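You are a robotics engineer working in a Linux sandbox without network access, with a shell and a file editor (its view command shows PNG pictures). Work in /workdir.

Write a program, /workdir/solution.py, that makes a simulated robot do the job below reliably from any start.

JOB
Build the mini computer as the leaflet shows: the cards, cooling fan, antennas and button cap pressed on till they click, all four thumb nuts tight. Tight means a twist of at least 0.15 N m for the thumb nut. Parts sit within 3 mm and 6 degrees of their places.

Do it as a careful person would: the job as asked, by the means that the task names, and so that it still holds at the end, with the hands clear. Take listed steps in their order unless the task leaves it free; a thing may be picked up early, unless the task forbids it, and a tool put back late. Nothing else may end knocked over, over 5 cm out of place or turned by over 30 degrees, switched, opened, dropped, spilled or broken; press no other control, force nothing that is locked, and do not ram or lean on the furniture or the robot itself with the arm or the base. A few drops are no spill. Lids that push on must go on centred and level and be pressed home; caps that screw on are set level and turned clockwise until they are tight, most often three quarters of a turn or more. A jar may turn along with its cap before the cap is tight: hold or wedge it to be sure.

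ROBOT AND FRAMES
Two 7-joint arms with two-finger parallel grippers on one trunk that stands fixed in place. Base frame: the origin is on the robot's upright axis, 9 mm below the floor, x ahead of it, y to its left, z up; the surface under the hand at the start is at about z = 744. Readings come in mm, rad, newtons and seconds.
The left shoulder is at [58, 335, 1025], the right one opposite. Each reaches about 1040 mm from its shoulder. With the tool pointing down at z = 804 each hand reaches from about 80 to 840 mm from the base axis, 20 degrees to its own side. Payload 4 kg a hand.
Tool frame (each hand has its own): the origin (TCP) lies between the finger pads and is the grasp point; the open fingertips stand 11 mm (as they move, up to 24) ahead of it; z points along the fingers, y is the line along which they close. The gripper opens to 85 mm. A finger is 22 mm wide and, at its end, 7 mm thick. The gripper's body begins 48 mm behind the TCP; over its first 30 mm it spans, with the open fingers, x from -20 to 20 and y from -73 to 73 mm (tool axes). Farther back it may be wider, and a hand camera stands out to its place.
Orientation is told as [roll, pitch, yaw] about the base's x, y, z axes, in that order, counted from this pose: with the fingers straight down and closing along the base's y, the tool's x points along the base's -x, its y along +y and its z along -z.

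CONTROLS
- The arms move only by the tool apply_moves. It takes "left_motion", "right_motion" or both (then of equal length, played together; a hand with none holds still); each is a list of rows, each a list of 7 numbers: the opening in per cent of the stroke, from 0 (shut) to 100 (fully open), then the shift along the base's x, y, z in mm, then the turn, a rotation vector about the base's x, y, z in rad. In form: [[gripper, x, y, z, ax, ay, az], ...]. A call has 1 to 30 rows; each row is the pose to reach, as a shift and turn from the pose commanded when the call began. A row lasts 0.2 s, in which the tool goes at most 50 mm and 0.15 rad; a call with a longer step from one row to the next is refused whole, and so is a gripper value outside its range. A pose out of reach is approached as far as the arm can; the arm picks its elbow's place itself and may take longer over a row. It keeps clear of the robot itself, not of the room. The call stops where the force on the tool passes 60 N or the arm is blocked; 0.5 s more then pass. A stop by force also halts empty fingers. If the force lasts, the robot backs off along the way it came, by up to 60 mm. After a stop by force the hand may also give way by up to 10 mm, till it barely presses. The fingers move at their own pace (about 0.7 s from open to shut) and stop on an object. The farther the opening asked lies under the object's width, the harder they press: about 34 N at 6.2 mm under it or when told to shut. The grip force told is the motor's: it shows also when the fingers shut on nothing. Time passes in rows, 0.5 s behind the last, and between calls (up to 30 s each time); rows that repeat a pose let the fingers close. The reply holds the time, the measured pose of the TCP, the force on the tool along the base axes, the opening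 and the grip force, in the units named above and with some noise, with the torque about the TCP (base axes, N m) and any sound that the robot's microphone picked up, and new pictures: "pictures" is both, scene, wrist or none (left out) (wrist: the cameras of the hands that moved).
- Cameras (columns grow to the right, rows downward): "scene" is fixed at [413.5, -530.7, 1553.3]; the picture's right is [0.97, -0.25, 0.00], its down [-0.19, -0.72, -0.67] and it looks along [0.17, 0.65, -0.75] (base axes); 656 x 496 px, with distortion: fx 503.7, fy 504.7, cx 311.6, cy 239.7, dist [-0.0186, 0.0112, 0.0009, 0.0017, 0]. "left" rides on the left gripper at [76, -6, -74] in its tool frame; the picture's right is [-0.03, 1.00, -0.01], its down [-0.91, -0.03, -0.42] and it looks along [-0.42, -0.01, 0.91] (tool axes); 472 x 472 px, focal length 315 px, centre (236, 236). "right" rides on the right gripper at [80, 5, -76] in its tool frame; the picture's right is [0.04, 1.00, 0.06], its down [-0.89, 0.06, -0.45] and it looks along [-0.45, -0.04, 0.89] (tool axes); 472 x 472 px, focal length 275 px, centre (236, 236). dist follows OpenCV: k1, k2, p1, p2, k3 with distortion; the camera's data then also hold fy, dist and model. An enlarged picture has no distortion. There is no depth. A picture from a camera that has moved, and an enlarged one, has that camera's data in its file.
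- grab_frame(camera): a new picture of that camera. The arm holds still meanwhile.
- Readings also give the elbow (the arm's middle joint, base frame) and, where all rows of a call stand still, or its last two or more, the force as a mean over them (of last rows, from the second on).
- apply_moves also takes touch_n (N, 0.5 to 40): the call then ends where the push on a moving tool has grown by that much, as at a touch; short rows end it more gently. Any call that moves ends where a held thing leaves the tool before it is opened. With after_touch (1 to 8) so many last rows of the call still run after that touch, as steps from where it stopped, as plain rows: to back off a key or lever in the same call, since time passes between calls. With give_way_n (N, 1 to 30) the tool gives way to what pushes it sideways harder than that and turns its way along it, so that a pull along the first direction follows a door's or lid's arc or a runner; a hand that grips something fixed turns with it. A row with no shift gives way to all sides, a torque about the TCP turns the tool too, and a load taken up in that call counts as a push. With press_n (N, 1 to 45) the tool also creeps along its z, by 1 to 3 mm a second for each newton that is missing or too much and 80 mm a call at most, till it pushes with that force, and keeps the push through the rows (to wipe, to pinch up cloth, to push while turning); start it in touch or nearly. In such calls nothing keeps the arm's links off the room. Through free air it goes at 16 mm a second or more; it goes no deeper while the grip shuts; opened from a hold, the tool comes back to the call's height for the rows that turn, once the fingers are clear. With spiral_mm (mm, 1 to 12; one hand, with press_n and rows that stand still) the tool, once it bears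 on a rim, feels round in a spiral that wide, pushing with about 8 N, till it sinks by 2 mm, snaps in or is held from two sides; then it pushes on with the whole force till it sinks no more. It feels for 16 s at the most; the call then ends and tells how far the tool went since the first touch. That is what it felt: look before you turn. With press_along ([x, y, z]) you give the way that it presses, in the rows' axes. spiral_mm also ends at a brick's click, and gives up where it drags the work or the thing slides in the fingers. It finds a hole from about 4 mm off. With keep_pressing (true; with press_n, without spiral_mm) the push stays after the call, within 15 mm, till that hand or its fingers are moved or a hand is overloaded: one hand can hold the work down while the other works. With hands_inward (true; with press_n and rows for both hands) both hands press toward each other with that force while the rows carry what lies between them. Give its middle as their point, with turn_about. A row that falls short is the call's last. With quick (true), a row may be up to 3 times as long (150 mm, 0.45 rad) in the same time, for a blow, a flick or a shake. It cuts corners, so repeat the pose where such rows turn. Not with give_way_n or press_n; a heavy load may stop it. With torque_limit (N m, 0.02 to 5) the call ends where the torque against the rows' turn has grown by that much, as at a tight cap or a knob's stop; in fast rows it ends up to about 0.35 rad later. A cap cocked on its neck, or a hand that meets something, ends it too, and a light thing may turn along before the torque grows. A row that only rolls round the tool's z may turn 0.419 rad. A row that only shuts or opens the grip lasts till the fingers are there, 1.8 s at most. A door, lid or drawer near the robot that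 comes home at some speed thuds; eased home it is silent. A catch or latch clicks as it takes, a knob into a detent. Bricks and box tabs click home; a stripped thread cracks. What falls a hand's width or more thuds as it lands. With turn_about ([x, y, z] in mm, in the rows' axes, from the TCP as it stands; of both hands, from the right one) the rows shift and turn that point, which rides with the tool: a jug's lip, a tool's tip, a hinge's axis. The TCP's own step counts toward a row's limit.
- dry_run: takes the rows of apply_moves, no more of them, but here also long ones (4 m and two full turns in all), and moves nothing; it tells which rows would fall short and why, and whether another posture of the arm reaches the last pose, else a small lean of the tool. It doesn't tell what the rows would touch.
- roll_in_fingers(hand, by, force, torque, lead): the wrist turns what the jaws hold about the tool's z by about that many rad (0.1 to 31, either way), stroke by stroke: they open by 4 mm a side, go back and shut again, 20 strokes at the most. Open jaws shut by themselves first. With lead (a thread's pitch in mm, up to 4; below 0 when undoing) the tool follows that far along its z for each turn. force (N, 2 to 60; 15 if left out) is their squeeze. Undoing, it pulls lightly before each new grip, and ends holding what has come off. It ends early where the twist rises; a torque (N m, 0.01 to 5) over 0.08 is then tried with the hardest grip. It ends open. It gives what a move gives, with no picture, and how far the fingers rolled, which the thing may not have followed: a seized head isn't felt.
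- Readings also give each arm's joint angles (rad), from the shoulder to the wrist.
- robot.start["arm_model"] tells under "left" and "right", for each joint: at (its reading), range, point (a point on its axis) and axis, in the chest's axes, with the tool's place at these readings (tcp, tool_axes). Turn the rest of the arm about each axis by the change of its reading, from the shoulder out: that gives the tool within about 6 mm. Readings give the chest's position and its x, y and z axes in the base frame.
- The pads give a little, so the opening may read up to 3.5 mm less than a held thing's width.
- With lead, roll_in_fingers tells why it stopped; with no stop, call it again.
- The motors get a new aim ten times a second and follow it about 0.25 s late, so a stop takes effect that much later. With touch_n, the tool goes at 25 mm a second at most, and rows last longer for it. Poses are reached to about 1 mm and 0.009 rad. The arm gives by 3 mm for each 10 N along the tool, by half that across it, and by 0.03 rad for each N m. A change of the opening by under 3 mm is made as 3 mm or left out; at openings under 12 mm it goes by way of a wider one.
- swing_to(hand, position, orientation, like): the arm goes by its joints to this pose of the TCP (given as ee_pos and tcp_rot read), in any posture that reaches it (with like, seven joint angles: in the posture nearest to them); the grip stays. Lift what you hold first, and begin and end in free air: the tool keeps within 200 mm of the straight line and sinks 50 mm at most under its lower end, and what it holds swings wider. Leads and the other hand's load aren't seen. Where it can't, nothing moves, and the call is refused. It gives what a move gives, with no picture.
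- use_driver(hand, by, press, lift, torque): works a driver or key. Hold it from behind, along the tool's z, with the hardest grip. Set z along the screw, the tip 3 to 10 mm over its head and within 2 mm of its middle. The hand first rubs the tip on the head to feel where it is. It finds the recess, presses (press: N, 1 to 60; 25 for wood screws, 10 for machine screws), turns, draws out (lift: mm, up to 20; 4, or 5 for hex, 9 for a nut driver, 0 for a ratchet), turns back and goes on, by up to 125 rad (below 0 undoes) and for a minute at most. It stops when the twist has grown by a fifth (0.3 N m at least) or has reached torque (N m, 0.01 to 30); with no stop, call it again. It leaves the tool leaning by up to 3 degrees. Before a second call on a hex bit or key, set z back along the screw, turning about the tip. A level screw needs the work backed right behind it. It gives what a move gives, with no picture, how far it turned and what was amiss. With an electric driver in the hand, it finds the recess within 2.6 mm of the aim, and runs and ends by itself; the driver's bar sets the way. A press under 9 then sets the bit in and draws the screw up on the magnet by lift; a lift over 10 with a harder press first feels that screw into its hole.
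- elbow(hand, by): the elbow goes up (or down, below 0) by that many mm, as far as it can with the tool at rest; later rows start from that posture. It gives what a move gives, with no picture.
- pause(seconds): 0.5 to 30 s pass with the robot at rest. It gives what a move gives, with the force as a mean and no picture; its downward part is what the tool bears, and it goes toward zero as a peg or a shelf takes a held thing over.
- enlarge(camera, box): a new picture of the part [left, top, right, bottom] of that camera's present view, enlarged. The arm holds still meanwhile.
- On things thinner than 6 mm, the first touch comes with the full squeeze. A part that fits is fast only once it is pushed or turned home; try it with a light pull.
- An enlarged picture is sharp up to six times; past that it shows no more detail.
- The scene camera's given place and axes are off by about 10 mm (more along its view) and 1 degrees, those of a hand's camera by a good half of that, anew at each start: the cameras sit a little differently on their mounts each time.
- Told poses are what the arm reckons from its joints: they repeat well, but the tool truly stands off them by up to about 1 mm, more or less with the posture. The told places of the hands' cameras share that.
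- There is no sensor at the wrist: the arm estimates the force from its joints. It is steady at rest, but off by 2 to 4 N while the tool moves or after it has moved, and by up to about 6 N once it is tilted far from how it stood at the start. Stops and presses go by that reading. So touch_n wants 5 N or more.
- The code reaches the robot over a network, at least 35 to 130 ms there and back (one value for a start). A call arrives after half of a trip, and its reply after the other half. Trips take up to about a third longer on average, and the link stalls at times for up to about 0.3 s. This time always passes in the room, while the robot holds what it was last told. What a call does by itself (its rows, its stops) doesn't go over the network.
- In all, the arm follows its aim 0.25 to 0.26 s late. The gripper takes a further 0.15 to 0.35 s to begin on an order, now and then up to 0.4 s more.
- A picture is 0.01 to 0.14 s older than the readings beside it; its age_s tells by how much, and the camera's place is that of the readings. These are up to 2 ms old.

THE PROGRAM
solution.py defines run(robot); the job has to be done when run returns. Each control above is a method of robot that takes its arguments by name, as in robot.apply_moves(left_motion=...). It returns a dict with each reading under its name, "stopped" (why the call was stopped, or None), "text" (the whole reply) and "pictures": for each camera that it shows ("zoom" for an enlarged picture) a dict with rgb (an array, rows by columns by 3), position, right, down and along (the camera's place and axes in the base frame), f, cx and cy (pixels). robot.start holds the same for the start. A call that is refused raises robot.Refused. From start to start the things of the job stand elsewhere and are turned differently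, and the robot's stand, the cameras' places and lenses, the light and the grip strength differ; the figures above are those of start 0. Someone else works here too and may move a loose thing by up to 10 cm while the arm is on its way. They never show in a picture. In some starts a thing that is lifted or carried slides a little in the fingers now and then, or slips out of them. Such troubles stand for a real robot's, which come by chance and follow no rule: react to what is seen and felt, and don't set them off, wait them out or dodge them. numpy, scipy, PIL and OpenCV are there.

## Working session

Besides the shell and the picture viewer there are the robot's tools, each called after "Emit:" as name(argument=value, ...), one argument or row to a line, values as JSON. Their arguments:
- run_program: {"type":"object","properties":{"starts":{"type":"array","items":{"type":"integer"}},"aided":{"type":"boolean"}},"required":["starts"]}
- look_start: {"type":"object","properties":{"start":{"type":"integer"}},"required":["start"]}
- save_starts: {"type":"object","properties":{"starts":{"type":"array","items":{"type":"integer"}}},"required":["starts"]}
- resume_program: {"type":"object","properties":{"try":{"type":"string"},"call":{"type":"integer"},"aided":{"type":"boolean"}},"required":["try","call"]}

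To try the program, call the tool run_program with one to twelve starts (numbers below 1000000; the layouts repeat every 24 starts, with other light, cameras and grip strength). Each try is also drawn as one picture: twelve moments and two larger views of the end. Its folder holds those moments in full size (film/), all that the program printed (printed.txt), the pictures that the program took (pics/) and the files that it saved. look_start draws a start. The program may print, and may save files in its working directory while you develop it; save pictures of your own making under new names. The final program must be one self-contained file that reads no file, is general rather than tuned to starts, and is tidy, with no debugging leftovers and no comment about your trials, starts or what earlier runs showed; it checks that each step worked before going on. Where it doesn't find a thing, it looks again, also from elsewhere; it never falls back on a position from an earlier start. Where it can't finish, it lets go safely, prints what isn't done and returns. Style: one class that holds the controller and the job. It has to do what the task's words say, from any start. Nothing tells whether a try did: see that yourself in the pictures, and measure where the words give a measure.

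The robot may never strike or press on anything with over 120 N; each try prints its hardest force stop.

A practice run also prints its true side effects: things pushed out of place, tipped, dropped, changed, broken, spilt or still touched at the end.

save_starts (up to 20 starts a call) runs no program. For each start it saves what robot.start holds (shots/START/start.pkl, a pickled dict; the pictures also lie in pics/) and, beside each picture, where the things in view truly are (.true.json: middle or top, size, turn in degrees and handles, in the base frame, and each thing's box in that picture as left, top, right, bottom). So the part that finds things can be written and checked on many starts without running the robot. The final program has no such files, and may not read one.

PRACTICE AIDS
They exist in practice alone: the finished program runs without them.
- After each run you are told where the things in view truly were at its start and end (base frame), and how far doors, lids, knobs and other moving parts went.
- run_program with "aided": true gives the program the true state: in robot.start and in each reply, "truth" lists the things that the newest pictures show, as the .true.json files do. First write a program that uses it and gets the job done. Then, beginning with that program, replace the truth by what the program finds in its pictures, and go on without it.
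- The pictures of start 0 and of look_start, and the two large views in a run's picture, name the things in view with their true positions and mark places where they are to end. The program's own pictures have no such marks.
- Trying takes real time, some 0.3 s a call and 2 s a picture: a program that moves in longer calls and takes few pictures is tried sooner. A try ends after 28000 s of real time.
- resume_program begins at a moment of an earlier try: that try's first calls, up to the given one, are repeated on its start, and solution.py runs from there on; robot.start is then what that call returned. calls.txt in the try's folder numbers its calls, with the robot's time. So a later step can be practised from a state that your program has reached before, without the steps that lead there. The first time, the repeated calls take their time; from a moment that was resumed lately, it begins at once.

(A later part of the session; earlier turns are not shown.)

```bash
cd /workdir; wc -l src/*.py; cat src/g_handle.py
```

```text
    75 src/a_head.py
   225 src/b_shapes.py
   324 src/c_vision.py
   236 src/d_arm.py
   277 src/e_control.py
   250 src/f_survey.py
   267 src/g_handle.py
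   345 src/h_job.py
    27 src/y_dev.py
     4 src/z_run.py
  2030 total

    # ------------------------------------------------------------ planning holds

    def effort(self, hand, tool, opening, part, approach=30):
        """How awkward it is to have the open fingers round the part at that pose; infinite if it can't be done."""
        if not self.reaches(hand, tool) or not self.reaches(hand, moved(tool, approach * Z)):
            return np.inf
        balls = hand_balls(opening)
        if self.room(hand, tool, balls, part) < -0.3 or self.room(hand, moved(tool, 150 * Z), balls) < 5:
            return np.inf
        gap, arm = self.room(hand, moved(tool, -6 * way_in(tool)), balls, part), posture(self.shoulder[hand], tool)
        return 0.03 * max(0, 7 - gap) ** 2 + 0.01 * arm.roll ** 4 + 0.3 * arm.swing ** 2 + (arm.stretch / 800) ** 12

    def effort_at(self, goal, grasp, entry=0):
        tool = moved(goal @ inv(grasp.in_hand), 1.5 * Z)
        return self.effort(grasp.hand, tool, grasp.width + RELEASE, grasp.part, max(30, entry + 14))

    def grasps(self, part, ways):
        """Those of the ways to hold a part that a hand can get at, the easiest first."""
        found = []
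        for way, hand in product(ways, HANDS):
            balks = sum(abs(way.tool[:3, 1] @ tool[:3, 1]) > 0.85 and norm(at(way.tool - tool, 15 * Z)) < 12 for tool in part.balked)
            cost = way.cost + 4 * balks + self.effort(hand, way.tool, way.width + SLACK, part) if balks < 3 else np.inf
            if cost < np.inf and clearance(placed_balls(way.tool, hand_balls(way.width + 6)), [part]) > 0.3 \
                    and self.room(hand, way.tool, hand_balls(way.width), part) > -1:
                found.append(Record(part=part, hand=hand, in_hand=inv(way.tool) @ part.pose, width=way.width,
                                    tries=way.tries, cost=cost))
        return sorted(found, key=cost_of)

    def plan(self, part, goals, entry=0):
        """The easiest grasp that carries a part to one of the goals, or None."""
        best = Record(cost=np.inf)
        for tilt in (0, 0.15, 0.3, 0.45, 0.6):
            if 3 * tilt ** 2 > best.cost:
                break
            for grasp, goal in product(self.grasps(part, holds(part, {tilt, -tilt})), goals):
                if grasp.cost < best.cost - 0.1:
                    cost = grasp.cost + self.effort_at(goal, grasp, entry)
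                    best = min(best, Record(**{**vars(grasp), "cost": cost, "goal": goal}), key=cost_of)
        return best if best.cost < np.inf else None

    def clearing(self, part):
        """The roomiest place on the table within easy reach of both hands."""
        places = [np.array([520 + x, y, self.table_z]) for x, y in product(steps(140, 20), steps(240, 20))]
        return max((place for place in places if self.on_table(place, 70)), key=lambda place:
                   clearance(np.array([(*place, 0)]), self.beside(part), 150) - norm(place[:2] - (520, 0)) / 7)

    def free_spots(self, part, axes, near, gap):
        """Poses in which a part could rest on the bare table with a gap round it, place by place from a point on."""
        resting = posed(part, frame(axes=axes))
        resting.pose[:3, 3] = -np.r_[middle(resting)[:2], bottom(resting)]
        balls, others = part_balls(resting), self.beside(part)
        for shift in sorted(product(steps(300, 20), repeat=2), key=norm):
            place = np.r_[near[:2] + shift, self.table_z]
            if self.on_table(place, 40) and clearance(np.array([(*place, 0)]), others) > gap:
                frames = [frame(place, turn(angle * Z)) for angle in sorted(wrap(turns(24)), key=abs)]
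                yield [there @ resting.pose for there in frames if self.on_table(at(there, balls[:, :3]), 15)
                       and clearance(placed_balls(there, balls), others, gap) >= gap]

    def lies_awkwardly(self, part, pose):
        """Whether a part would lie on its side so that no hand can lean in over its top to stand it up."""
        tool = tool_pose(pose[:3, 3] + 30 * Z, heading(pose[:3, 2]) + PI, 0.85 * np.cross(Z, pose[:3, 2]))
        return abs(pose[2, 2]) < 0.5 and all(self.effort(hand, tool, 30, part) == np.inf for hand in HANDS)

    def resting_place(self, grasps, near):
        """The best grasp and pose for setting a part on the table, or None."""
        options = {}  # the best one for each way that a hand leans
        for option in sorted((option for grasp in grasps for option in attitudes(grasp)), key=cost_of):
            options.setdefault((option.grasp.hand, *np.round(option.grasp.in_hand[:3, :3] @ option.axes[2], 1)), option)
        for option in options.values():
            grasp, best = option.grasp, Record(cost=np.inf)
            for poses in islice(filter(None, self.free_spots(grasp.part, option.axes, near, 22)), 0, 100, 12):
                for pose in (moved(pose, option.height * Z) for pose in poses):
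                    cost = self.effort_at(moved(pose, Z), grasp) + 9 * self.lies_awkwardly(grasp.part, pose)
                    over = moved(pose @ inv(grasp.in_hand), 25 * Z)
                    if cost < best.cost and (not self.holder() or self.route(grasp.hand, over, self.attempt % 2)):
                        best = Record(grasp=grasp, pose=pose, cost=cost)
                if best.cost < 9:
                    break
            if best.cost < np.inf:
                return best
        return None

    def meeting(self, grasp, step, near):
        """Where, and by which grasp, the other hand can take a pinched flat part over; None if it can't."""
        giving, taker = inv(grasp.in_hand), OTHER[grasp.hand]
        if grasp.tries < -2 or not (step.kind in CARDS or step.kind in FOLDS and giving[2, 2] > -0.5):
            return None
        for way in holds(posed(grasp.part, np.eye(4)), (0, 0.3, -0.3, 0.6, -0.6)):
            hands = [(grasp.hand, giving, hand_balls(grasp.width)), (taker, way.tool, hand_balls(way.width + SLACK))]
            gaps = [gap_between(*(placed_balls(tool, balls[balls[:, 2] < z]) for _, tool, balls in hands)) for z in (30, -45)]
            taking = Record(part=grasp.part, hand=taker, in_hand=inv(way.tool), width=way.width, tries=way.tries, cost=0)
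            opposed = -giving[:3, 2] @ way.tool[:3, 2]
            if gaps[0] < 5 or gaps[1] < 18 or opposed > 0.95 or step.kind in ON_TRAY and not self.suits(taking, step):
                continue
            down, across = unit(giving[:3, 2] + way.tool[:3, 2]), unit(giving[:3, 2] - way.tool[:3, 2])
            for (share, height), yaw in product(((1, 70), (0.4, 150), (0, 150)), np.roll((0, 0.5, -0.5), self.attempt)):
                side, place = turn(yaw * Z) @ Y * HANDS[taker], share * near + (1 - share) * np.array([500, 0, near[2]])
                taking.pose = frame(place + height * Z, np.c_[-Z, side, np.cross(-Z, side)] @ [down, across, np.cross(down, across)])
                if all(self.reaches(hand, taking.pose @ tool @ frame(-back * Z), 1.32 + 0.35 * opposed)
                       and self.room(hand, taking.pose @ tool, balls, grasp.part) > 25
                       for (hand, tool, balls), back in product(hands, (0, 70))):
                    taking.gaps = gaps  #DEV
                    return taking
        return None

    # ------------------------------------------------------------ handling parts

    def rise(self, hand, by, pace=12):
        """Lifts the hand by the steepest way that leads out from round a thing."""
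        tool = self.tool(hand)
        self.move(hand, pulled_in(self.shoulder[hand], moved(tool, -max(by, 0) * way_in(tool))), pace=pace)

    def close_ups(self, hand, part, tool):
        """Two pictures of a part, from either side of the way by which the tool comes to it."""
        views, balls = [], np.r_[hand_balls(0), hand_balls(WIDE_OPEN)]
        for side in (50, -50):
            pose = pulled_in(self.shoulder[hand], tool @ frame((-15, side, -60)))
            for _ in range(12):
                if self.room(hand, pose, balls) < 12:
                    options = [moved(pose, 12 * Z + shift * pose[:3, 1]) for shift in (0, -side / 4)]
                    pose = max((pulled_in(self.shoulder[hand], option) for option in options),
                               key=lambda option: round(self.room(hand, option, balls) / 4))
            self.travel(hand, pose)
            views.append(self.picture(hand, middle(part), radius(part) + 25))
        return views

    def examine(self, grasp):
        """Measures where a part is, from the way by which the hand is to come to it."""
        part, others = grasp.part, self.beside(grasp.part)
        views = self.close_ups(grasp.hand, part, part.pose @ inv(grasp.in_hand))
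        seen = measure(views, part, others)
        self.log("look", part.kind, middle(seen) - middle(part), slant(seen) * 57.3, seen.score, seen.quality, *measure.info)  #DEV
        if merit(seen) < 0.15:
            self.lose(part)
            raise RuntimeError(f"the {part.kind} isn't where it was")
        part.pose = moved(seen.pose, max(self.table_z - bottom(seen), 0) * Z)
        if is_overturned(views, part, others):
            self.log("overturned", is_overturned.info)  #DEV
            part.pose = overturned(part)
            raise RuntimeError(f"the {part.kind} lies the other way up")

    def reach_round(self, grasp):
        """Lowers the open fingers round a part."""
        part, hand, tool = grasp.part, grasp.hand, grasp.part.pose @ inv(grasp.in_hand)
        along, part.balked = way_in(tool), (*part.balked, tool)
        self.grip(hand, grasp.width + SLACK)
        self.travel(hand, pulled_in(self.shoulder[hand], moved(tool, (min((corners(part) - tool[:3, 3]) @ along) - 36) * along)))
        if not self.feel(hand, moved(tool, -6 * along), 5, along):
            self.feel(hand, moved(tool, 2 * (not grasp.tries) * along), 2, along)
        if (tool - self.tool(hand))[:3, 3] @ along > 2:
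            raise RuntimeError(f"the fingers met something beside the {part.kind}")

    def take(self, grasp):
        """Picks a part up, or takes it out of the other hand."""
        part, hand = grasp.part, grasp.hand
        if not self.held[OTHER[hand]]:
            self.examine(grasp)
        self.reach_round(grasp)
        is_flat = top(part) - bottom(part) < 7 and grasp.tries == 0  # a hard squeeze would make the fingertips climb over it
        self.grip(hand, (grasp.width - 3) * is_flat)
        self.log("gripped", self.width(hand), grasp.width, self.reading[hand + "_finger_force"], (self.tool(hand) @ grasp.in_hand - part.pose)[:3, 3])  #DEV
        if not self.is_holding(grasp):
            self.grip(hand, max(self.width(hand), grasp.width) + SLACK)
            raise RuntimeError(f"the fingers missed the {part.kind}")
        grasp.in_hand = frame((inv(self.tool(hand)) @ part.pose - grasp.in_hand)[:3, 3] * (1, 0, 1)) @ grasp.in_hand
        self.held[hand], self.things, part.balked = grasp, self.beside(part), ()
        if self.held[OTHER[hand]]:
            self.release(OTHER[hand])
        on_work = clearance(part_balls(part), [other for other in self.things if other.seat]) < 3
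        self.rise(hand, 75 if on_work else 25, 7)
        self.check_hold(hand)

    def check_hold(self, hand):
        """Measures how the part lies in the fingers, in which it may have slid down or swivelled."""
        grasp, part = self.held[hand], self.carried(hand, self.tool(hand))
        view = self.picture(hand, middle(part), radius(part) + 18)
        if not self.is_holding(grasp):
            raise RuntimeError(f"the {part.kind} has slipped out")
        if part.kind == "base plate":
            return
        down, closing = way_in(view.tool), view.tool[:3, 1]
        axes = np.array([down, np.cross(closing, down), closing])
        seen = fit([view], part, (.1, 1.5, .5, .01, .01, .02) if part.kind in PLATES else (1, 0, .5, 0, 0, 0), 2, axes=axes)
        if grasp.width > 6:  # a card that is seen edge-on doesn't show how deep it sits
            slid = search([view], part, 12, 1.5, 0.3, axes=axes * [[1], [0.2], [1]])
            slid = fit([view], slid, (2, .1, .5, .02, .02, .05), 2, axes=axes)
            if slid.quality > max(seen.quality + 0.2, 0.6):
                self.log("SLID", apart(slid, part), seen.quality)  #DEV
                seen = slid
        self.log("hold", part.kind, axes @ (middle(seen) - middle(part)), (axes @ turn_of(seen.pose @ inv(part.pose)) * 57.3)[2], seen.quality, "w", self.width(hand))  #DEV
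        if seen.quality > 0.45:
            grasp.in_hand = inv(view.tool) @ seen.pose

    def release(self, hand):
        """Opens the fingers until they press on nothing.  Returns what they held."""
        grasp = self.held[hand]
        opening = max(grasp.width, self.width(hand) - 1) + RELEASE
        for wider in (0, 5, 10):
            self.grip(hand, opening + wider)
            if self.reading[hand + "_finger_force"] < 1.5:
                break
        self.held[hand] = None
        return grasp.part

    def let_go(self, hand, pose):
        """Lets go of a part that now rests at the pose, and lifts the fingers clear of it."""
        part = self.release(hand)
        part.pose = righted(posed(part, pose))
        self.things.append(part)
        self.rise(hand, max(top(part) + 40, self.table_z + 125) - self.tool(hand)[2, 3], 20)

    def set_down(self, hand, goal):
        """Rests what the hand holds on the table."""
        self.travel(hand, moved(goal @ inv(self.held[hand].in_hand), 25 * Z))
        self.check_hold(hand)
        self.feel(hand, moved(goal @ inv(self.held[hand].in_hand), -1 * Z), 3)
        self.let_go(hand, moved(goal, (self.table_z - bottom(posed(self.held[hand].part, goal))) * Z))

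    def put_aside(self, hand):
        place = self.resting_place([self.held[hand]], self.clearing(None))
        if not place:
            raise RuntimeError(f"there is no place to set the {self.held[hand].part.kind} down")
        self.log("aside", place.pose[:3, 3], place.pose[:3, 2], *yaw_and_lean(place.pose @ inv(place.grasp.in_hand)))  #DEV
        self.set_down(hand, place.pose)

    def hand_over(self, taking):
        """Shows a pinched part to the other hand, which takes it if it lies in the fingers as expected."""
        giver = OTHER[taking.hand]
        grasp = self.held[giver]
        self.log("hand over", taking.pose[:3, 3], taking.gaps)  #DEV
        grasp.tries -= 1
        self.travel(giver, taking.pose @ inv(grasp.in_hand))
        self.helping, part = giver, self.carried(giver, self.tool(giver))
        views = self.close_ups(taking.hand, part, part.pose @ inv(taking.in_hand))
        seen = fit(views, part, (1.5, 1.5, 1.5 * (part.kind in CARDS), .03, .03, .03), 3, axes=part.pose[:3, :3].T)
        self.log("shown", middle(seen) - middle(part), turn_of(seen.pose @ inv(part.pose)) * 57.3, seen.quality)  #DEV
        if seen.quality > 0.3:
            taking.part.pose = seen.pose
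            self.take(taking)
        self.dismiss_helper()

    def rake(self, part):
        """Draws a part that no hand can take to a roomier or nearer place, with the fingertips on top of it."""
        point, shut, others, options = np.r_[middle(part)[:2], top(part) - 3], hand_balls(0), self.beside(part), []
        inward = unit((self.clearing(part) - point) * (1, 1, 0))
        is_raised = bottom(part) > self.table_z + 4  # what it lies on may come along, so it is only drawn a short way
        leans = [*product((0, 0.6, 0.8, 0.9, 0.97), [0]), *product([0.35], turns(8))]
        for hand, (tilt, side), angle in product(HANDS, leans, steps(2.5, 0.5)):
            out, shift = heading(point - self.shoulder[hand]), turn(angle * Z) @ inward * (20 if is_raised else 50 + 60 * tilt)
            lean = turn((out + side) * Z) @ Y * tilt
            for yaw in out + PI + np.array(sorted(steps(1.6, 0.4), key=abs)):
                tools = [touching(point + t * shift, tool_pose(point, yaw, (0.3 * t - 1) * lean)[:3, :3])
                         for t in np.linspace(0, 1, 5)]
                if all(self.reaches(hand, tool) and self.room(hand, tool, shut, part) > 0 for tool in tools):
                    gaps = [clearance(part_balls(part) + (*t * shift + 9 * Z, 0), others, 15) for t in (0.3, 0.6, 1)]
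                    options.append(Record(hand=hand, tools=tools, cost=5 * tilt + 4 * abs(angle) - min(gaps) - gaps[-1]))
                    break
        if options:
            best = min(options, key=cost_of)
            self.log("rake", best.hand, point, (best.tools[-1] - best.tools[0])[:3, 3], *yaw_and_lean(best.tools[0]))  #DEV
            hand, start, end = best.hand, best.tools[0], best.tools[-1]
            self.fingertips_on(hand, point, start[:3, :3])
            lower = (self.tool(hand) - start)[2, 3] * Z
            self.press(hand, 6, self.way(hand, [moved(end, lower)], 6), give_way_n=12)
            part.pose = moved(part.pose, (self.tool(hand) - start)[:3, 3] * (1, 1, 0))
            self.rise(hand, 90)
```

```bash
cd /workdir; cat src/d_arm.py
```

```text
# ---------------------------------------------------------------- the arms' reach and outline

HANDS = {"left": 1, "right": -1}
UPPER_ARM, FOREARM, WRIST_TO_TCP = 420.8, 314.4, 309.5
STRETCH = 731  # the farthest that a wrist is sent from its shoulder
WIDE_OPEN = 85
SLACK, RELEASE = 9, 5  # how much wider than a part the fingers open to take it and to let it go
EASY_POSTURE = [0, 0.3, 0, 1.7, 0, 1.3, 0]
OTHER = {"left": "right", "right": "left"}
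TURNING_HAND = np.array([(0, 0, -z, r) for z, r in ((0, 35), (50, 75), (95, 108), (150, 98), (210, 50), (260, 50))])


def tool_pose(position, yaw, lean=(0, 0, 0)):
    """A tool that points down, turned by yaw and then tipped by the level rotation vector lean."""
    return frame(position, turn(lean) @ turn(yaw * Z) @ FINGERS_DOWN)


def yaw_and_lean(tool):
    lean = turn_between(-Z, tool[:3, 2])
    return heading(turn(-lean) @ -tool[:3, 0]), lean


def way_in(tool):
    """The steepest direction along which the open fingers can come round a thing."""
    return unit(tool[2, 1] * tool[:3, 1] - Z)


def posture(shoulder, tool):
    """How an arm with its elbow up stands at a tool pose: its stretch, the wrist's bend, swing and roll."""
    wrist = at(tool, -WRIST_TO_TCP * Z)
    stretch = norm(wrist - shoulder)
    ahead = (wrist - shoulder) / stretch
    side = unit(np.cross(Z, ahead))
    run = min((stretch ** 2 + UPPER_ARM ** 2 - FOREARM ** 2) / (2 * stretch), UPPER_ARM)
    elbow = shoulder + run * ahead + np.sqrt(UPPER_ARM ** 2 - run ** 2) * np.cross(ahead, side)
    forearm = unit(wrist - elbow)
    hinge = unit(np.cross(forearm, tool[:3, 2]))
    return Record(wrist=wrist, elbow=elbow, stretch=stretch, azimuth=heading(ahead), hinge=hinge,
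                  bend=np.arccos(np.clip(forearm @ tool[:3, 2], -1, 1)), swing=np.arccos(np.clip(hinge @ side, -1, 1)),
                  roll=np.arctan2(-hinge @ tool[:3, 0], -hinge @ tool[:3, 1]))


def arm_model(start, hand):
    model, chest = start["arm_model"][hand], start["chest position"]
    axes = Rotation.from_matrix(np.transpose(model["tool_axes"])).as_matrix()
    return Record(points=np.add(model["point"], chest), axes=np.array(model["axis"]), angles=np.array(model["at"]),
                  limits=np.array(model["range"])[:, 1], tool=frame(np.add(model["tcp"], chest), axes))


def rehearse(arm, angles, poses):
    """The joint angles and the elbow's places of an arm that follows the poses with the least turning of its joints."""
    history, elbows = [], []
    for goal in [*poses, poses[-1]]:
        pose, points, axes = np.eye(4), [], []
        for point, axis, twist in zip(arm.points, arm.axes, turn(arm.axes * (angles - arm.angles)[:, None])):
            points.append(at(pose, point))
            axes.append(pose[:3, :3] @ axis)
            pose = pose @ frame(point - twist @ point, twist)
        history.append(angles)
        elbows.append(points[3])
        tool = pose @ arm.tool
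        jacobian = np.c_[np.cross(axes, tool[:3, 3] - points) / 1000, axes]
        miss = np.r_[(goal - tool)[:3, 3] / 1000, turn_of(goal @ inv(tool))]
        angles = angles + jacobian @ np.linalg.solve(jacobian.T @ jacobian + 0.001 * np.eye(6), miss)
    return np.array(history), np.array(elbows)


def pulled_in(shoulder, tool, stretch=STRETCH):
    """The pose, shifted level toward the shoulder and tipped upright as far as it has to be for the arm to reach it."""
    arm = at(tool, -WRIST_TO_TCP * Z) - shoulder
    excess = norm(arm[:2]) - np.sqrt(max(stretch ** 2 - arm[2] ** 2, 0))
    tool = moved(tool, -max(excess, 0) * unit(arm * (1, 1, 0)))
    stand = posture(shoulder, tool)
    return moved(tool, twist=min(2.0 - stand.bend, 0) * stand.hinge / 2)


def hand_balls(opening):
    """Balls (x, y, z, radius) in the tool frame that fill the fingers, the gripper, its cameras and the wrist."""
    tip, side = tip_ahead(opening), opening / 2
    finger = [(x, side + 3.7, tip - z, 4) for x in (-7.5, -2.5, 2.5, 7.5) for z in (3.8, 9, 15, 21, 27, 33)]
    finger += [(x, side + 9, tip - z, 5) for x in (-3, 3) for z in (11, 19, 27, 35)]
    finger += [(x, side + y, tip - z, 9) for x in (-7, 7) for y, z in ((6, 44), (16, 45), (25, 51))]
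    finger += [(x, (1 - t) * (side + 24) + t * (54 + side / 10), tip - 52 - t * (30 + side / 2), 11)
               for x in (-9, 9) for t in (0.33, 0.67, 1)]
    finger += [(x, side / 2 + 9, tip - z, 12) for x in (-9, 9) for z in (54, 68)]
    finger += [(0, 18, -68, 21), (0, 22, -92, 22), (62, 28, -153, 25)]
    body = [(80, 0, -94, 25), (52, 0, -112, 14), (-42, 0, -96, 22), (-42, 0, -114, 22), (62, 0, -153, 25)]
    body += [(0, 0, z, 46) for z in (-125, -160, -200, -240, -280, -315)]
    finger = np.array(finger)
    return np.r_[finger, finger * (1, -1, 1, 1), body]


def part_balls(part):
    """Balls in the base frame that mark the outline of a part."""
    points = [centre + half * corner for centre, half in zip(part.shape.centres, part.shape.halves)
              for corner in product(*(np.linspace(-1, 1, 1 + int(np.ceil(h / 6))) for h in half))]
    points = np.array(points)
    if part.shape.rounds.all():
        points[:, :2] = unit(points[:, :2]) * abs(points[:, :2]).max(1, keepdims=True)
    return np.c_[spot(part, points), np.zeros(len(points))]


def bottom(part):
    return part_balls(part)[:, 2].min()


def placed_balls(pose, balls):
    return np.c_[at(pose, balls[:, :3]), balls[:, 3]]


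def distances(part, points):
    """Signed distances of points from a part's surface."""
    offset = abs(at(inv(part.pose), points)[:, None] / part.scale - part.shape.centres)
    beyond = offset - part.shape.halves
    rounds = part.shape.rounds
    beyond[:, rounds, 0] = norm(offset[:, rounds, :2], axis=2) - part.shape.halves[rounds, 0]
    beyond[:, rounds, 1] = -1e3
    return (norm(np.maximum(beyond, 0), axis=2) + np.minimum(beyond.max(2), 0)).min(1) * part.scale


def clearance(balls, things, enough=40.0):
    least = enough
    for other in things:
        near = norm(balls[:, :3] - middle(other), axis=1) - balls[:, 3] < radius(other) + least
        if near.any():
            least = min(least, (distances(other, balls[near, :3]) - balls[near, 3]).min())
    return least


def gap_between(balls, more):
    return (cdist(balls[:, :3], more[:, :3]) - balls[:, 3:] - more[:, 3]).min()


# ---------------------------------------------------------------- holds and seats

# Where the fingers take a part: x, y, height of the fingertips, width, direction of closing.  The best comes first.
HOLDS = {
    "base plate": [(x, y, 40, 5.7, heading((x, y))) for x, y in POSTS],
    "main board": [(SOCKET, 56, 4.5, 21.5, PI / 2), (SOCKET, 56, 4.5, 51.5, 0), (49, 0, 3.2, 32.3, 0)],
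    "top plate": [(SOCKET, 0, 5.5, 50, 0), (SOCKET + 8, 0, 5.5, 54, PI / 2)],
    "processor": [(0, 0, -1.5, 34, 0), (0, 0, 0.1, 34, 0)],
    **{kind: [(0, 0, 14, 4.8, 0)] for kind in CARDS},
    "heat sink": [(0, 0, 7, 50, 0)], "cooling fan": [(0, 0, 2.5, 49.8, 0)],
    "spacer": [(0, 0, 24, 14, 0), (0, 0, 35, 14, 0)], "thumb nut": [(0, 0, 2.5, 22.1, 0)],
    "antenna": [(0, 0, 32, 9, 0)], "button cap": [(0, 0, 2.5, 17.9, 0)],
}


def leaflet_step(kind, on, place, entry, fixing=None, yaw=0.0, short=0.0):
    """A part's seat on another one.  It is let go `short` above the seat, `entry` below where it meets its guide."""
    return Record(kind=kind, on=on, place=np.add(place, short * Z), entry=entry, fixing=fixing, yaw=yaw, short=short)


LEAFLET = [
    leaflet_step("main board", "base plate", (0, 0, 18.2), 63),
    leaflet_step("processor", "main board", (SOCKET, 0, 3), 3, "settle", short=3.8),
    *(leaflet_step("memory stick", "main board", (x, 0, 2.5), 6, "click") for x in (37, 61)),
    leaflet_step("network card", "main board", (SOCKET, -51, 2.5), 6, "click", PI / 2),
    leaflet_step("storage card", "main board", (-64, 0, 2.5), 6, "click"),
    leaflet_step("heat sink", "main board", (SOCKET, 0, 8.2), 5, "settle"),
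    leaflet_step("cooling fan", "heat sink", (0, 0, 20), 6, "click"),
    *(leaflet_step("spacer", "base plate", (*post, 20), 61) for post in POSTS),
    leaflet_step("top plate", "base plate", (0, 0, 66), 15),
    *(leaflet_step("thumb nut", "base plate", (*POSTS[k], 69), 5, "thread", short=7) for k in (0, 2, 1, 3)),
    leaflet_step("button cap", "top plate", (*STEM, 3), 6, "click"),
    *(leaflet_step("antenna", "top plate", (*stud, 3), 8, "click") for stud in STUDS),
]
ATTEMPTS = 12
TIGHT = 0.3  # N m; twice what is asked for, since the wrist's reading of it is rough
BRACING_POINTS = [(0, -56, 69), (0, 56, 69), *product((-75, 75), (-28, 0, 28), [69])]  # on the top plate, from the base plate


def turns(count):
    return 2 * PI * np.arange(count) / count


def holds(part, tilts):
    """Poses of the tool for the holds in which a part goes into its seat, tilted about the closing line.

    Each comes with its width, its cost and how often it may be tried at the seat."""
    for tilt, flip, (rank, (x, y, z, width, direction)) in product(
            tilts, turns(max(FOLDS.get(part.kind, 24), 2)), enumerate(HOLDS[part.kind])):
        closing, width = turn((direction + flip) * Z) @ X, width * part.scale
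        pad = part.scale * np.array([x, y, z]) + 11 * (np.cos(tilt) + abs(np.sin(tilt))) * Z
        tool = part.pose @ tool_pose(pad, direction + flip - PI / 2, tilt * closing) @ frame((11 - tip_ahead(width)) * Z)
        yield Record(tool=tool, width=width, cost=3 * tilt ** 2 + 0.6 * rank * (part.kind != "base plate"), tries=2)


def pinches(part):
    """Poses of the tool for pinching a part by its first piece, whatever way it lies."""
    axes, half, is_round = part.pose[:3, :3], part.shape.halves[0] * part.scale, part.shape.rounds[0]
    centre, first = spot(part, part.shape.centres[0]), heading(axes[2]) + PI / 2 if is_round else 0
    deepest = np.clip(norm(axes[2] * half) - 1, 2.1, 11)
    for line in (Z, -Z, *(turn((first + angle) * Z) @ X for angle in turns(12 if is_round else 4))):
        closing, width = axes @ line, 2 * norm(line * half)
        if abs(closing[2]) > 0.45 or not 8 < width < WIDE_OPEN - SLACK:
            continue
        upright = tool_pose(centre, heading(closing) - PI / 2, turn_between(closing * (1, 1, 0), closing))
        length, _, height = norm(upright[:3, :3].T @ axes * half, axis=1)
        flank = at(upright, np.outer(steps(length, 1), X) if length > 3 else np.outer(steps(height, 1), Z))
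        for tilt, aside, share in product(steps(1.05, PI / 12), steps(1, 1 / 4) * (length + 3), (1, 0.5)):
            shift = (aside, 0, share * deepest - 11 * abs(np.sin(tilt)))
            tool = upright @ frame(shift, turn(tilt * Y)) @ frame(-tip_ahead(width) * Z)
            x, _, z = at(inv(tool), flank).T
            contact = ((abs(x) < 11) & (z < tip_ahead(width) - 0.5)).sum()
            if contact > 4:
                yield Record(tool=tool, width=width, cost=3 * tilt ** 2 + 2 / share + 25 / contact + abs(aside) / 50, tries=0)


def touching(point, axes):
    """The tool's pose at which the lowest edge of the shut fingertips is on a point."""
    tips = np.array([(10 * i, 6 * j, tip_ahead(0)) for i, j in SIGNS]) @ axes.T
    return frame(point - tips[tips[:, 2] < tips[:, 2].min() + 0.8].mean(0), axes)


def attitudes(grasp):
    """The ways up in which a grasp lets its part be set down, with their costs: best upright, else on its side."""
    part, back = posed(grasp.part, np.eye(4)), -grasp.in_hand[2, :3]
    half, hand = part.shape.halves[0], placed_balls(inv(grasp.in_hand), hand_balls(grasp.width))
    for up in (Z, -Z, *([unit(back * (1, 1, 0))] if part.shape.rounds[0] else [X, -X, Y, -Y])):
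        lean, topples = np.arccos(np.clip(back @ up, -1, 1)), norm(up * half) > 4.5 * half.min()
        beyond = max(min(part_balls(part)[:, :3] @ up) - min(hand[:, :3] @ up - hand[:, 3]) - 2, 0)  # of the fingers
        if lean < 1.25 and abs(grasp.in_hand[1, :3] @ up) < 0.3 and beyond < 12:
            upright = abs(up[2]) if part.kind in ENDS_ALIKE else up[2]
            yield Record(grasp=grasp, axes=turn(turn_between(up, Z)), height=beyond,
                         cost=grasp.cost + 3 * lean ** 2 - 15 * upright + 50 * topples + 30 * (beyond > 0) + beyond)


def cost_of(option):
    return option.cost


def likenesses(kind, pose):
    """The poses in which a part looks and fits the same."""
    return [pose @ frame(axes=turn(angle * Z)) for angle in turns(FOLDS.get(kind, 12))]
```

```bash
cd /workdir; cat src/h_job.py
```

```text
    # ------------------------------------------------------------ the steps of the leaflet

    def built(self, *kinds):
        """The part of the computer so far that is of the first of these kinds."""
        return next(part for kind in kinds for part in self.all(kind) if part.seat)

    def seats(self, step, on=None):
        on = on or self.built(step.on)
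        poses = likenesses(on.kind, on.pose) if step is LEAFLET[0] else [on.pose]
        return [seat for pose in poses
                for seat in likenesses(step.kind, pose @ frame(step.place * self.scale, turn(step.yaw * Z)))]

    def suits(self, grasp, step):
        return grasp.tries > 0 and any(self.effort_at(seat, grasp, step.entry) < np.inf for seat in self.seats(step))

    def best_seat(self, hand, step):
        grasp, seats, now = self.held[hand], self.seats(step), self.carried(hand, self.tool(hand)).pose
        costs = [self.effort_at(seat, grasp, step.entry - 8) + 0.05 * norm(turn_of(seat @ inv(now))) for seat in seats]
        if min(costs) == np.inf:
            raise RuntimeError(f"the {step.kind} lies badly in the fingers")
        return seats[np.argmin(costs)]

    def topmost_plate(self):
        return self.built(*reversed(PLATES))

    def lookout(self, hand, seat, mark):
        """A pose near the seat from which the camera sees the mark and the topmost plate, past what the hand holds."""
        grasp, balls, plate = self.held[hand], self.balls(hand), self.topmost_plate()
        over = moved(seat @ inv(grasp.in_hand), (self.table_z + 100 - seat[2, 3]) * Z)
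        points, best = corners(posed(grasp.part, seat)), (np.inf, pulled_in(self.shoulder[hand], moved(over, 80 * Z)))
        ring = [turn(angle * Z) @ X * (20 + radius(grasp.part)) * far for angle in turns(8) for far in (1, 1.5)]
        for up, aside in product((0, 70), [0 * X, *ring]):
            tool = pulled_in(self.shoulder[hand], moved(over, up * Z + aside))
            if self.reaches(hand, tool):
                view, things = self.imagined(hand, tool), [*self.things, self.carried(hand, tool)]
                cost = sum(weight * doubt(view, seen, [other for other in things if other.pose is not seen.pose], points)
                           for weight, seen in ((1, mark), (0.3, plate))) * (1 + norm(up * Z + aside) / 300)
                if cost < best[0] and self.room(hand, tool, balls) > 10:
                    best = (cost, tool)
        self.log("lookout", best[0], (best[1] - over)[:3, 3])  #DEV
        return best[1]

    def check_work(self, hand):
        """Makes sure where the computer stands, if enough of it is in the hand's view."""
        view, plate = self.picture(hand), self.topmost_plate()
        self.log("doubt", doubt(view, plate, self.beside(plate), corners(plate)))  #DEV
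        if doubt(view, plate, self.beside(plate), corners(plate)) < 0.8 and not self.locate([view], plate, 12):
            if self.helping or not self.locate(self.look_round(middle(plate)), plate, 130):
                raise RuntimeError("the computer can't be made out")
            raise RuntimeError("the computer isn't where it was")

    def sight_seat(self, hand, step):
        """Measures the seat, and the hold, from close by."""
        on = self.built(step.on)
        kind = "posts" if step.on == "base plate" and step is not LEAFLET[0] else on.kind
        seat = self.best_seat(hand, step)
        self.travel(hand, self.lookout(hand, seat, thing(kind, on.pose, on.scale)))
        self.check_hold(hand)
        self.check_work(hand)
        if kind in ("posts", "heat sink"):
            view = self.picture(hand, seat[:3, 3] + step.entry * Z, radius(self.held[hand].part) + 15)
            others = [*self.beside(on), self.carried(hand, view.tool)]
            seen = fit([view], thing(kind, on.pose, on.scale), (1, 1, 0, 0, 0, 0.01 * (step.kind in FOLDS)), 1.8, others)
            self.log("mark", kind, (seen.pose - on.pose)[:2, 3], turn_of(seen.pose @ inv(on.pose))[2] * 57.3, seen.quality, len(seen.edge.found))  #DEV
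            if seen.quality > 0.5:
                on.pose = seen.pose
        return self.best_seat(hand, step)

    def press_till_click(self, hand, clicks):
        for force in (22, 35, 41, 45):
            if self.clicks > clicks or self.press(hand, force, give_way_n=2):
                break
            self.log("press", force, self.tool(hand)[:3, 3], self.reading[hand + "_force"])  #DEV
        return self.clicks > clicks

    def feel_home(self, hand, tool, step):
        """Lowers the tool to the pose that seats the part, feeling round where it catches; tells whether it got there."""
        clicks, entry, last = self.clicks, step.entry * self.scale, not self.held[hand].tries
        if not self.feel(hand, moved(tool, (entry + 4) * Z), 3):
            self.feel(hand, moved(tool, -3 * Z), 2 + entry / 50)
        self.log("touch", (self.tool(hand) - tool)[:3, 3], self.reading[hand + "_force"])  #DEV
        for again in (False, True):
            if not self.is_holding(self.held[hand]):  # it may well have dropped into its seat, which the cameras will tell
                return step.fixing != "click"
            if self.clicks == clicks and (again or (self.tool(hand) - tool)[2, 3] > np.clip(entry - 3, 2, 3)):
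                self.press(hand, 10, spiral_mm=4.5 if last else 2.5)
                self.log("spiral", (self.tool(hand) - tool)[:3, 3], self.reading[hand + "_force"])  #DEV
            is_in = (self.tool(hand) - tool)[2, 3] < max(entry - 10, np.clip(entry - 1.5, 2, 4.5)) or self.clicks > clicks
            if step.fixing != "click" or not (is_in or last):
                return is_in
            if self.press_till_click(hand, clicks):
                return True
        return False

    def insert(self, hand, step):
        """Puts the part in the hand on its seat and lets go of it there."""
        grasp, seat = self.held[hand], self.sight_seat(hand, step)
        part, tool = grasp.part, seat @ inv(grasp.in_hand)
        self.travel(hand, moved(tool, (step.entry * self.scale + 12) * Z))
        grasp.tries -= 1
        if not self.feel_home(hand, tool, step):
            raise RuntimeError(f"the {part.kind} doesn't go into its seat")
        if step is LEAFLET[0]:  # the board settles which end of the base plate is which
            self.built(step.on).pose = seat @ frame(-step.place * self.scale)
        part.seat, part.grasp, part.fixed = step, grasp, step.fixing == "click"
        self.let_go(hand, moved(seat, -step.short * self.scale * (step.fixing != "thread") * Z))

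    def fingertips_on(self, hand, point, axes):
        """Sets the shut fingers on a point from above."""
        self.grip(hand, 0)
        tool = touching(point, axes)
        self.travel(hand, moved(tool, 14 * Z))
        if not self.feel(hand, moved(tool, -14 * Z)):
            raise RuntimeError("the fingertips found nothing to press on")
        self.log("fingertips", (self.tool(hand) - tool)[:3, 3], self.reading[hand + "_force"])  #DEV

    def look_at_seat(self, part):
        """How a part that has been put on its seat really lies.  If it isn't there at all, it counts as lost."""
        hand = part.grasp.hand
        views = self.close_ups(hand, part, part.pose @ inv(part.grasp.in_hand))
        if part.kind not in PLATES:
            self.check_work(hand)
        seen = measure(views, part, self.beside(part))
        seen.proud = (middle(seen) - middle(part))[2]
        self.log("seated", part.kind, middle(seen) - middle(part), slant(seen) * 57.3, seen.score, seen.quality, *measure.info)  #DEV
        if merit(seen) < 0.12 or norm((middle(seen) - middle(part))[:2]) > 6:
            self.lose(part)
            raise RuntimeError(f"the {part.kind} isn't on its seat")
        return seen

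    def nudge(self, part, reach):
        """With the fingertips, presses a part till it clicks, or rubs it about lightly so that it sinks off a rim."""
        hand, clicks = part.grasp.hand, self.clicks
        self.fingertips_on(hand, spot(part, crown(part.shape) * Z), (part.pose @ inv(part.grasp.in_hand))[:3, :3])
        if part.seat.fixing == "click":
            part.fixed = self.press_till_click(hand, clicks)
        else:
            here = moved(self.tool(hand), -1.2 * Z)
            self.follow(hand, [here, *(moved(here, turn(k * PI / 4 * Z) @ X * reach) for k in range(10)), here, here])
            self.log("rubbed", (self.tool(hand) - here)[:3, 3], self.reading[hand + "_force"])  #DEV
        self.rise(hand, 70, 20)

    def secure(self, part):
        """Makes sure that a part is down on its seat.  One that stays well above it is to be taken off again."""
        seen, clicking = self.look_at_seat(part), part.seat.fixing == "click"
        for reach in (1.8, 3.0) if part.seat.fixing else ():
            if seen.proud < 7 and not part.fixed and (clicking or seen.proud > 0.9):
                self.nudge(part, reach)
                seen = self.look_at_seat(part)
        if seen.proud > 3 and not part.fixed:
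            part.seat, part.pose = None, seen.pose
        if seen.proud > (0.8 if clicking else 3) and not part.fixed:
            raise RuntimeError(f"the {part.kind} doesn't go home")

    def bracings(self, base, point):
        """Ways for one hand to turn a nut at that point while the other holds the top plate down, well clear of it."""
        shut = hand_balls(0)
        for hand, helper in OTHER.items():
            upright = tool_pose(point, heading(self.shoulder[hand] - point))
            turning = self.arm_balls(hand, upright, TURNING_HAND)
            places = spot(base, BRACING_POINTS) if self.reaches(hand, moved(upright, 50 * Z)) else ()
            for place, tilt, side, yaw in product(places, (0.8, 0.62, 0.45), (0, 0.7, -0.7, 1.4), (0, 1.5, -1.5)):
                away = heading(self.shoulder[helper] - place) - HANDS[helper] * side
                tool = touching(place, tool_pose(place, away + yaw, turn(away * Z) @ Y * tilt)[:3, :3])
                if self.reaches(helper, moved(tool, 20 * Z), 1.3) and self.room(helper, moved(tool, 10 * Z), shut) > 8:
                    cost = 10 * tilt + 4 * abs(side) - min(gap_between(self.arm_balls(helper, tool, shut), turning), 50)
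                    if cost < 0:
                        yield Record(hand=hand, point=place, axes=tool[:3, :3], cost=cost)

    def tighten(self, nut):
        """Turns a nut down its post until it is tight, while the other hand keeps the computer from turning along."""
        grasps = {grasp.hand: grasp for grasp in reversed(self.grasps(nut, holds(nut, (0,))))}
        ways = sorted((way for way in self.bracings(self.built("base plate"), middle(nut)) if way.hand in grasps), key=cost_of)
        if not ways:
            raise RuntimeError("there is no room for both hands at the thumb nut")
        bracing = ways[2 * self.attempt % len(ways)]
        grasp, hand = grasps[bracing.hand], bracing.hand
        self.log("brace", hand, -bracing.cost, bracing.point, yaw_and_lean(frame(axes=bracing.axes)))  #DEV
        self.fingertips_on(OTHER[hand], bracing.point, bracing.axes)
        self.press(OTHER[hand], 14, keep_pressing=True)
        self.helping = OTHER[hand]
        self.reach_round(grasp)
        for _ in range(7):
            reply = self.call("roll_in_fingers", hand=hand, by=20.0, lead=1.0, torque=TIGHT)
            self.log("rolled", (self.tool(hand) @ grasp.in_hand - nut.pose)[:3, 3], self.reading[OTHER[hand] + "_force"])  #DEV
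            if reply["stopped"]:
                break
        self.opening[hand] = self.width(hand)
        self.rise(hand, 60)
        self.dismiss_helper()
        nut.grasp, nut.pose[2, 3] = grasp, self.seats(nut.seat)[0][2, 3] - nut.seat.short * self.scale
        seen = self.look_at_seat(nut)
        if seen.proud > 3:
            nut.pose = seen.pose
        if seen.proud > 3 or not any(word in (reply["stopped"] or "") for word in ("torque asked", "too hard")):
            raise RuntimeError("the thumb nut doesn't get tight")

    def dismiss_helper(self):
        """Takes one of two hands that have worked together away from the other."""
        hand = OTHER[self.helping] if self.held[self.helping] else self.helping
        self.helping = OTHER[hand]
        self.move(hand, self.tool(hand) @ frame(-40 * Z), pace=12)
        self.park(hand)
        self.helping = None

    def is_workable(self, base, spare):
        """Whether the hands can tighten a nut on each post of the base plate, with some way to spare."""
        points = spot(base, [(*post, 85) for post in POSTS])
        sweep = np.array([(*point + up * Z, 108) for point in points for up in (95, 165)])
        return (clearance(sweep, self.all("leaflet") + self.all("walls")) > spare
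                and all(any(self.reaches(hand, tool_pose(point + (spare, 0, 63), PI)) for hand in HANDS) for point in points)
                and all(any(way.cost < -0.85 * spare for way in self.bracings(base, point)) for point in points))

    def place_base(self):
        """The leaflet's first step: the base plate, moved if its posts are out of reach or it doesn't lie flat."""
        for base in self.all("base plate"):
            if base.seat and self.is_workable(base, 12):
                return
            base.seat = None
        if self.holder():
            self.put_aside(self.holder())
        base = self.loose("base plate")[0]
        flat = frame((*base.pose[:2, 3], self.table_z), turn(heading(base.pose[:3, 0]) * Z))
        if apart(base, posed(base, flat)) < 3.5 and self.is_workable(base, 20):
            base.pose = flat
        else:
            goals = (pose for poses in self.free_spots(base, flat[:3, :3], flat[:3, 3], 12) for pose in poses
                     if self.is_workable(posed(base, pose), 28))
            plan = next(filter(None, (self.plan(base, [goal]) for goal in goals)), None)
            if not plan:
                raise RuntimeError("there is no room for the base plate within reach")
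            self.log("base move", (plan.goal - base.pose)[:3, 3], turn_of(plan.goal @ inv(base.pose)), plan.hand, plan.cost)  #DEV
            self.take(plan)
            self.set_down(plan.hand, plan.goal)
        views, base.seat = self.look_round(middle(base), count=2), True
        if not self.locate(views, base, 130):
            self.lose(base)
            raise RuntimeError("the base plate isn't where it was")

    def holder(self):
        return next((hand for hand in HANDS if self.held[hand]), None)

    def choose(self, step):
        """The grasp that gets a part for the step to its seat, or else into the other hand, or else to lie better."""
        parts = self.loose(step.kind)
        plans = [plan for plan in (self.plan(part, self.seats(step), step.entry) for part in parts) if plan]
        if plans:
            return min(plans, key=cost_of)
        for part in sorted(parts, key=lambda part: len(part.balked)):
            ways = [*holds(part, steps(1.2, 0.15)), *pinches(part)] if len(part.balked) < 5 else []
            grasps, near = self.grasps(part, ways), self.clearing(part)
            self.log("grasps", len(grasps))  #DEV
            for grasp in grasps:
                if self.meeting(grasp, step, near):
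                    return grasp
            if place := self.resting_place(grasps, near):
                return place.grasp
        try:
            self.rake(parts[0])
        finally:
            self.lose(parts[0])
        raise RuntimeError(f"neither hand can take the {step.kind}")

    def fetch(self, step):
        """Gets a part for the step into a hand, in a hold that suits its seat.  Returns that hand."""
        for _ in range(10):
            hand = self.holder()
            if not hand:
                grasp = self.choose(step)
                self.log("plan", grasp.hand, grasp.tries, grasp.cost, grasp.part.pose[:3, 3], *yaw_and_lean(grasp.part.pose @ inv(grasp.in_hand)), grasp.width)  #DEV
                self.take(grasp)
            elif self.suits(self.held[hand], step):
                return hand
            elif taking := self.meeting(self.held[hand], step, self.clearing(None)):
                self.hand_over(taking)
            else:
                self.put_aside(hand)
        raise RuntimeError(f"no hand gets the {step.kind} to its seat")

    def carry_out(self, step):
        if sum(bool(part.seat) for part in self.things) < 2:
            self.place_base()
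        if not any(part.seat is step for part in self.things):
            self.insert(self.fetch(step), step)
        part = next(part for part in self.things if part.seat is step)
        if step.fixing == "thread":
            self.snapshot("tighten")  #DEV
            self.tighten(part)
        elif not part.fixed:
            self.secure(part)
        part.fixed = True

    def to_do(self):
        return [step for step in LEAFLET if not any(part.seat is step and part.fixed for part in self.things)]

    def recover(self):
        """Notes what has slipped out of the hands and brings them into free air."""
        for hand, grasp in self.held.items():
            if grasp and not self.is_holding(grasp):
                self.lose(self.carried(hand, self.tool(hand)))
                self.held[hand] = None
        for hand in HANDS:
            by = max(self.table_z + 170 - self.tool(hand)[2, 3], 45 * bool(self.helping))
            if hand != self.helping and by > 10:
                self.rise(hand, by)
        if self.helping:
            self.dismiss_helper()

    def insist(self, action, *arguments):
        """Does something, and again after tidying up if it goes wrong."""
        for self.attempt in range(ATTEMPTS):
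            try:
                if self.attempt:
                    self.recover()
                    self.snapshot("again")  #DEV
                return action(*arguments)
            except RuntimeError as trouble:
                self.log("TROUBLE", trouble)  #DEV
                print(f"Setback: {trouble}.")
        raise RuntimeError(f"{ATTEMPTS} attempts have failed")

    def build(self):
        try:
            self.insist(self.survey)
            for _ in range(2 * len(LEAFLET)):
                for step in self.to_do()[:1]:
                    self.done = [s is step for s in LEAFLET].index(True); self.snapshot(step.kind)  #DEV
                    self.insist(self.carry_out, step)
        except RuntimeError as trouble:
            print(f"Stopped: {trouble}.")
        undone = ", ".join(step.kind for step in self.to_do())
        print(f"Not done: {undone}." if undone else "The computer is built.")
        try:
            self.insist(self.withdraw)
        except RuntimeError:
            print("The hands stay where they are.")

    def withdraw(self):
        """Sets down what the hands still hold and takes them clear of the work."""
        self.recover()
        if self.holder():
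            self.put_aside(self.holder())
        for hand in HANDS:
            self.park(hand)
```

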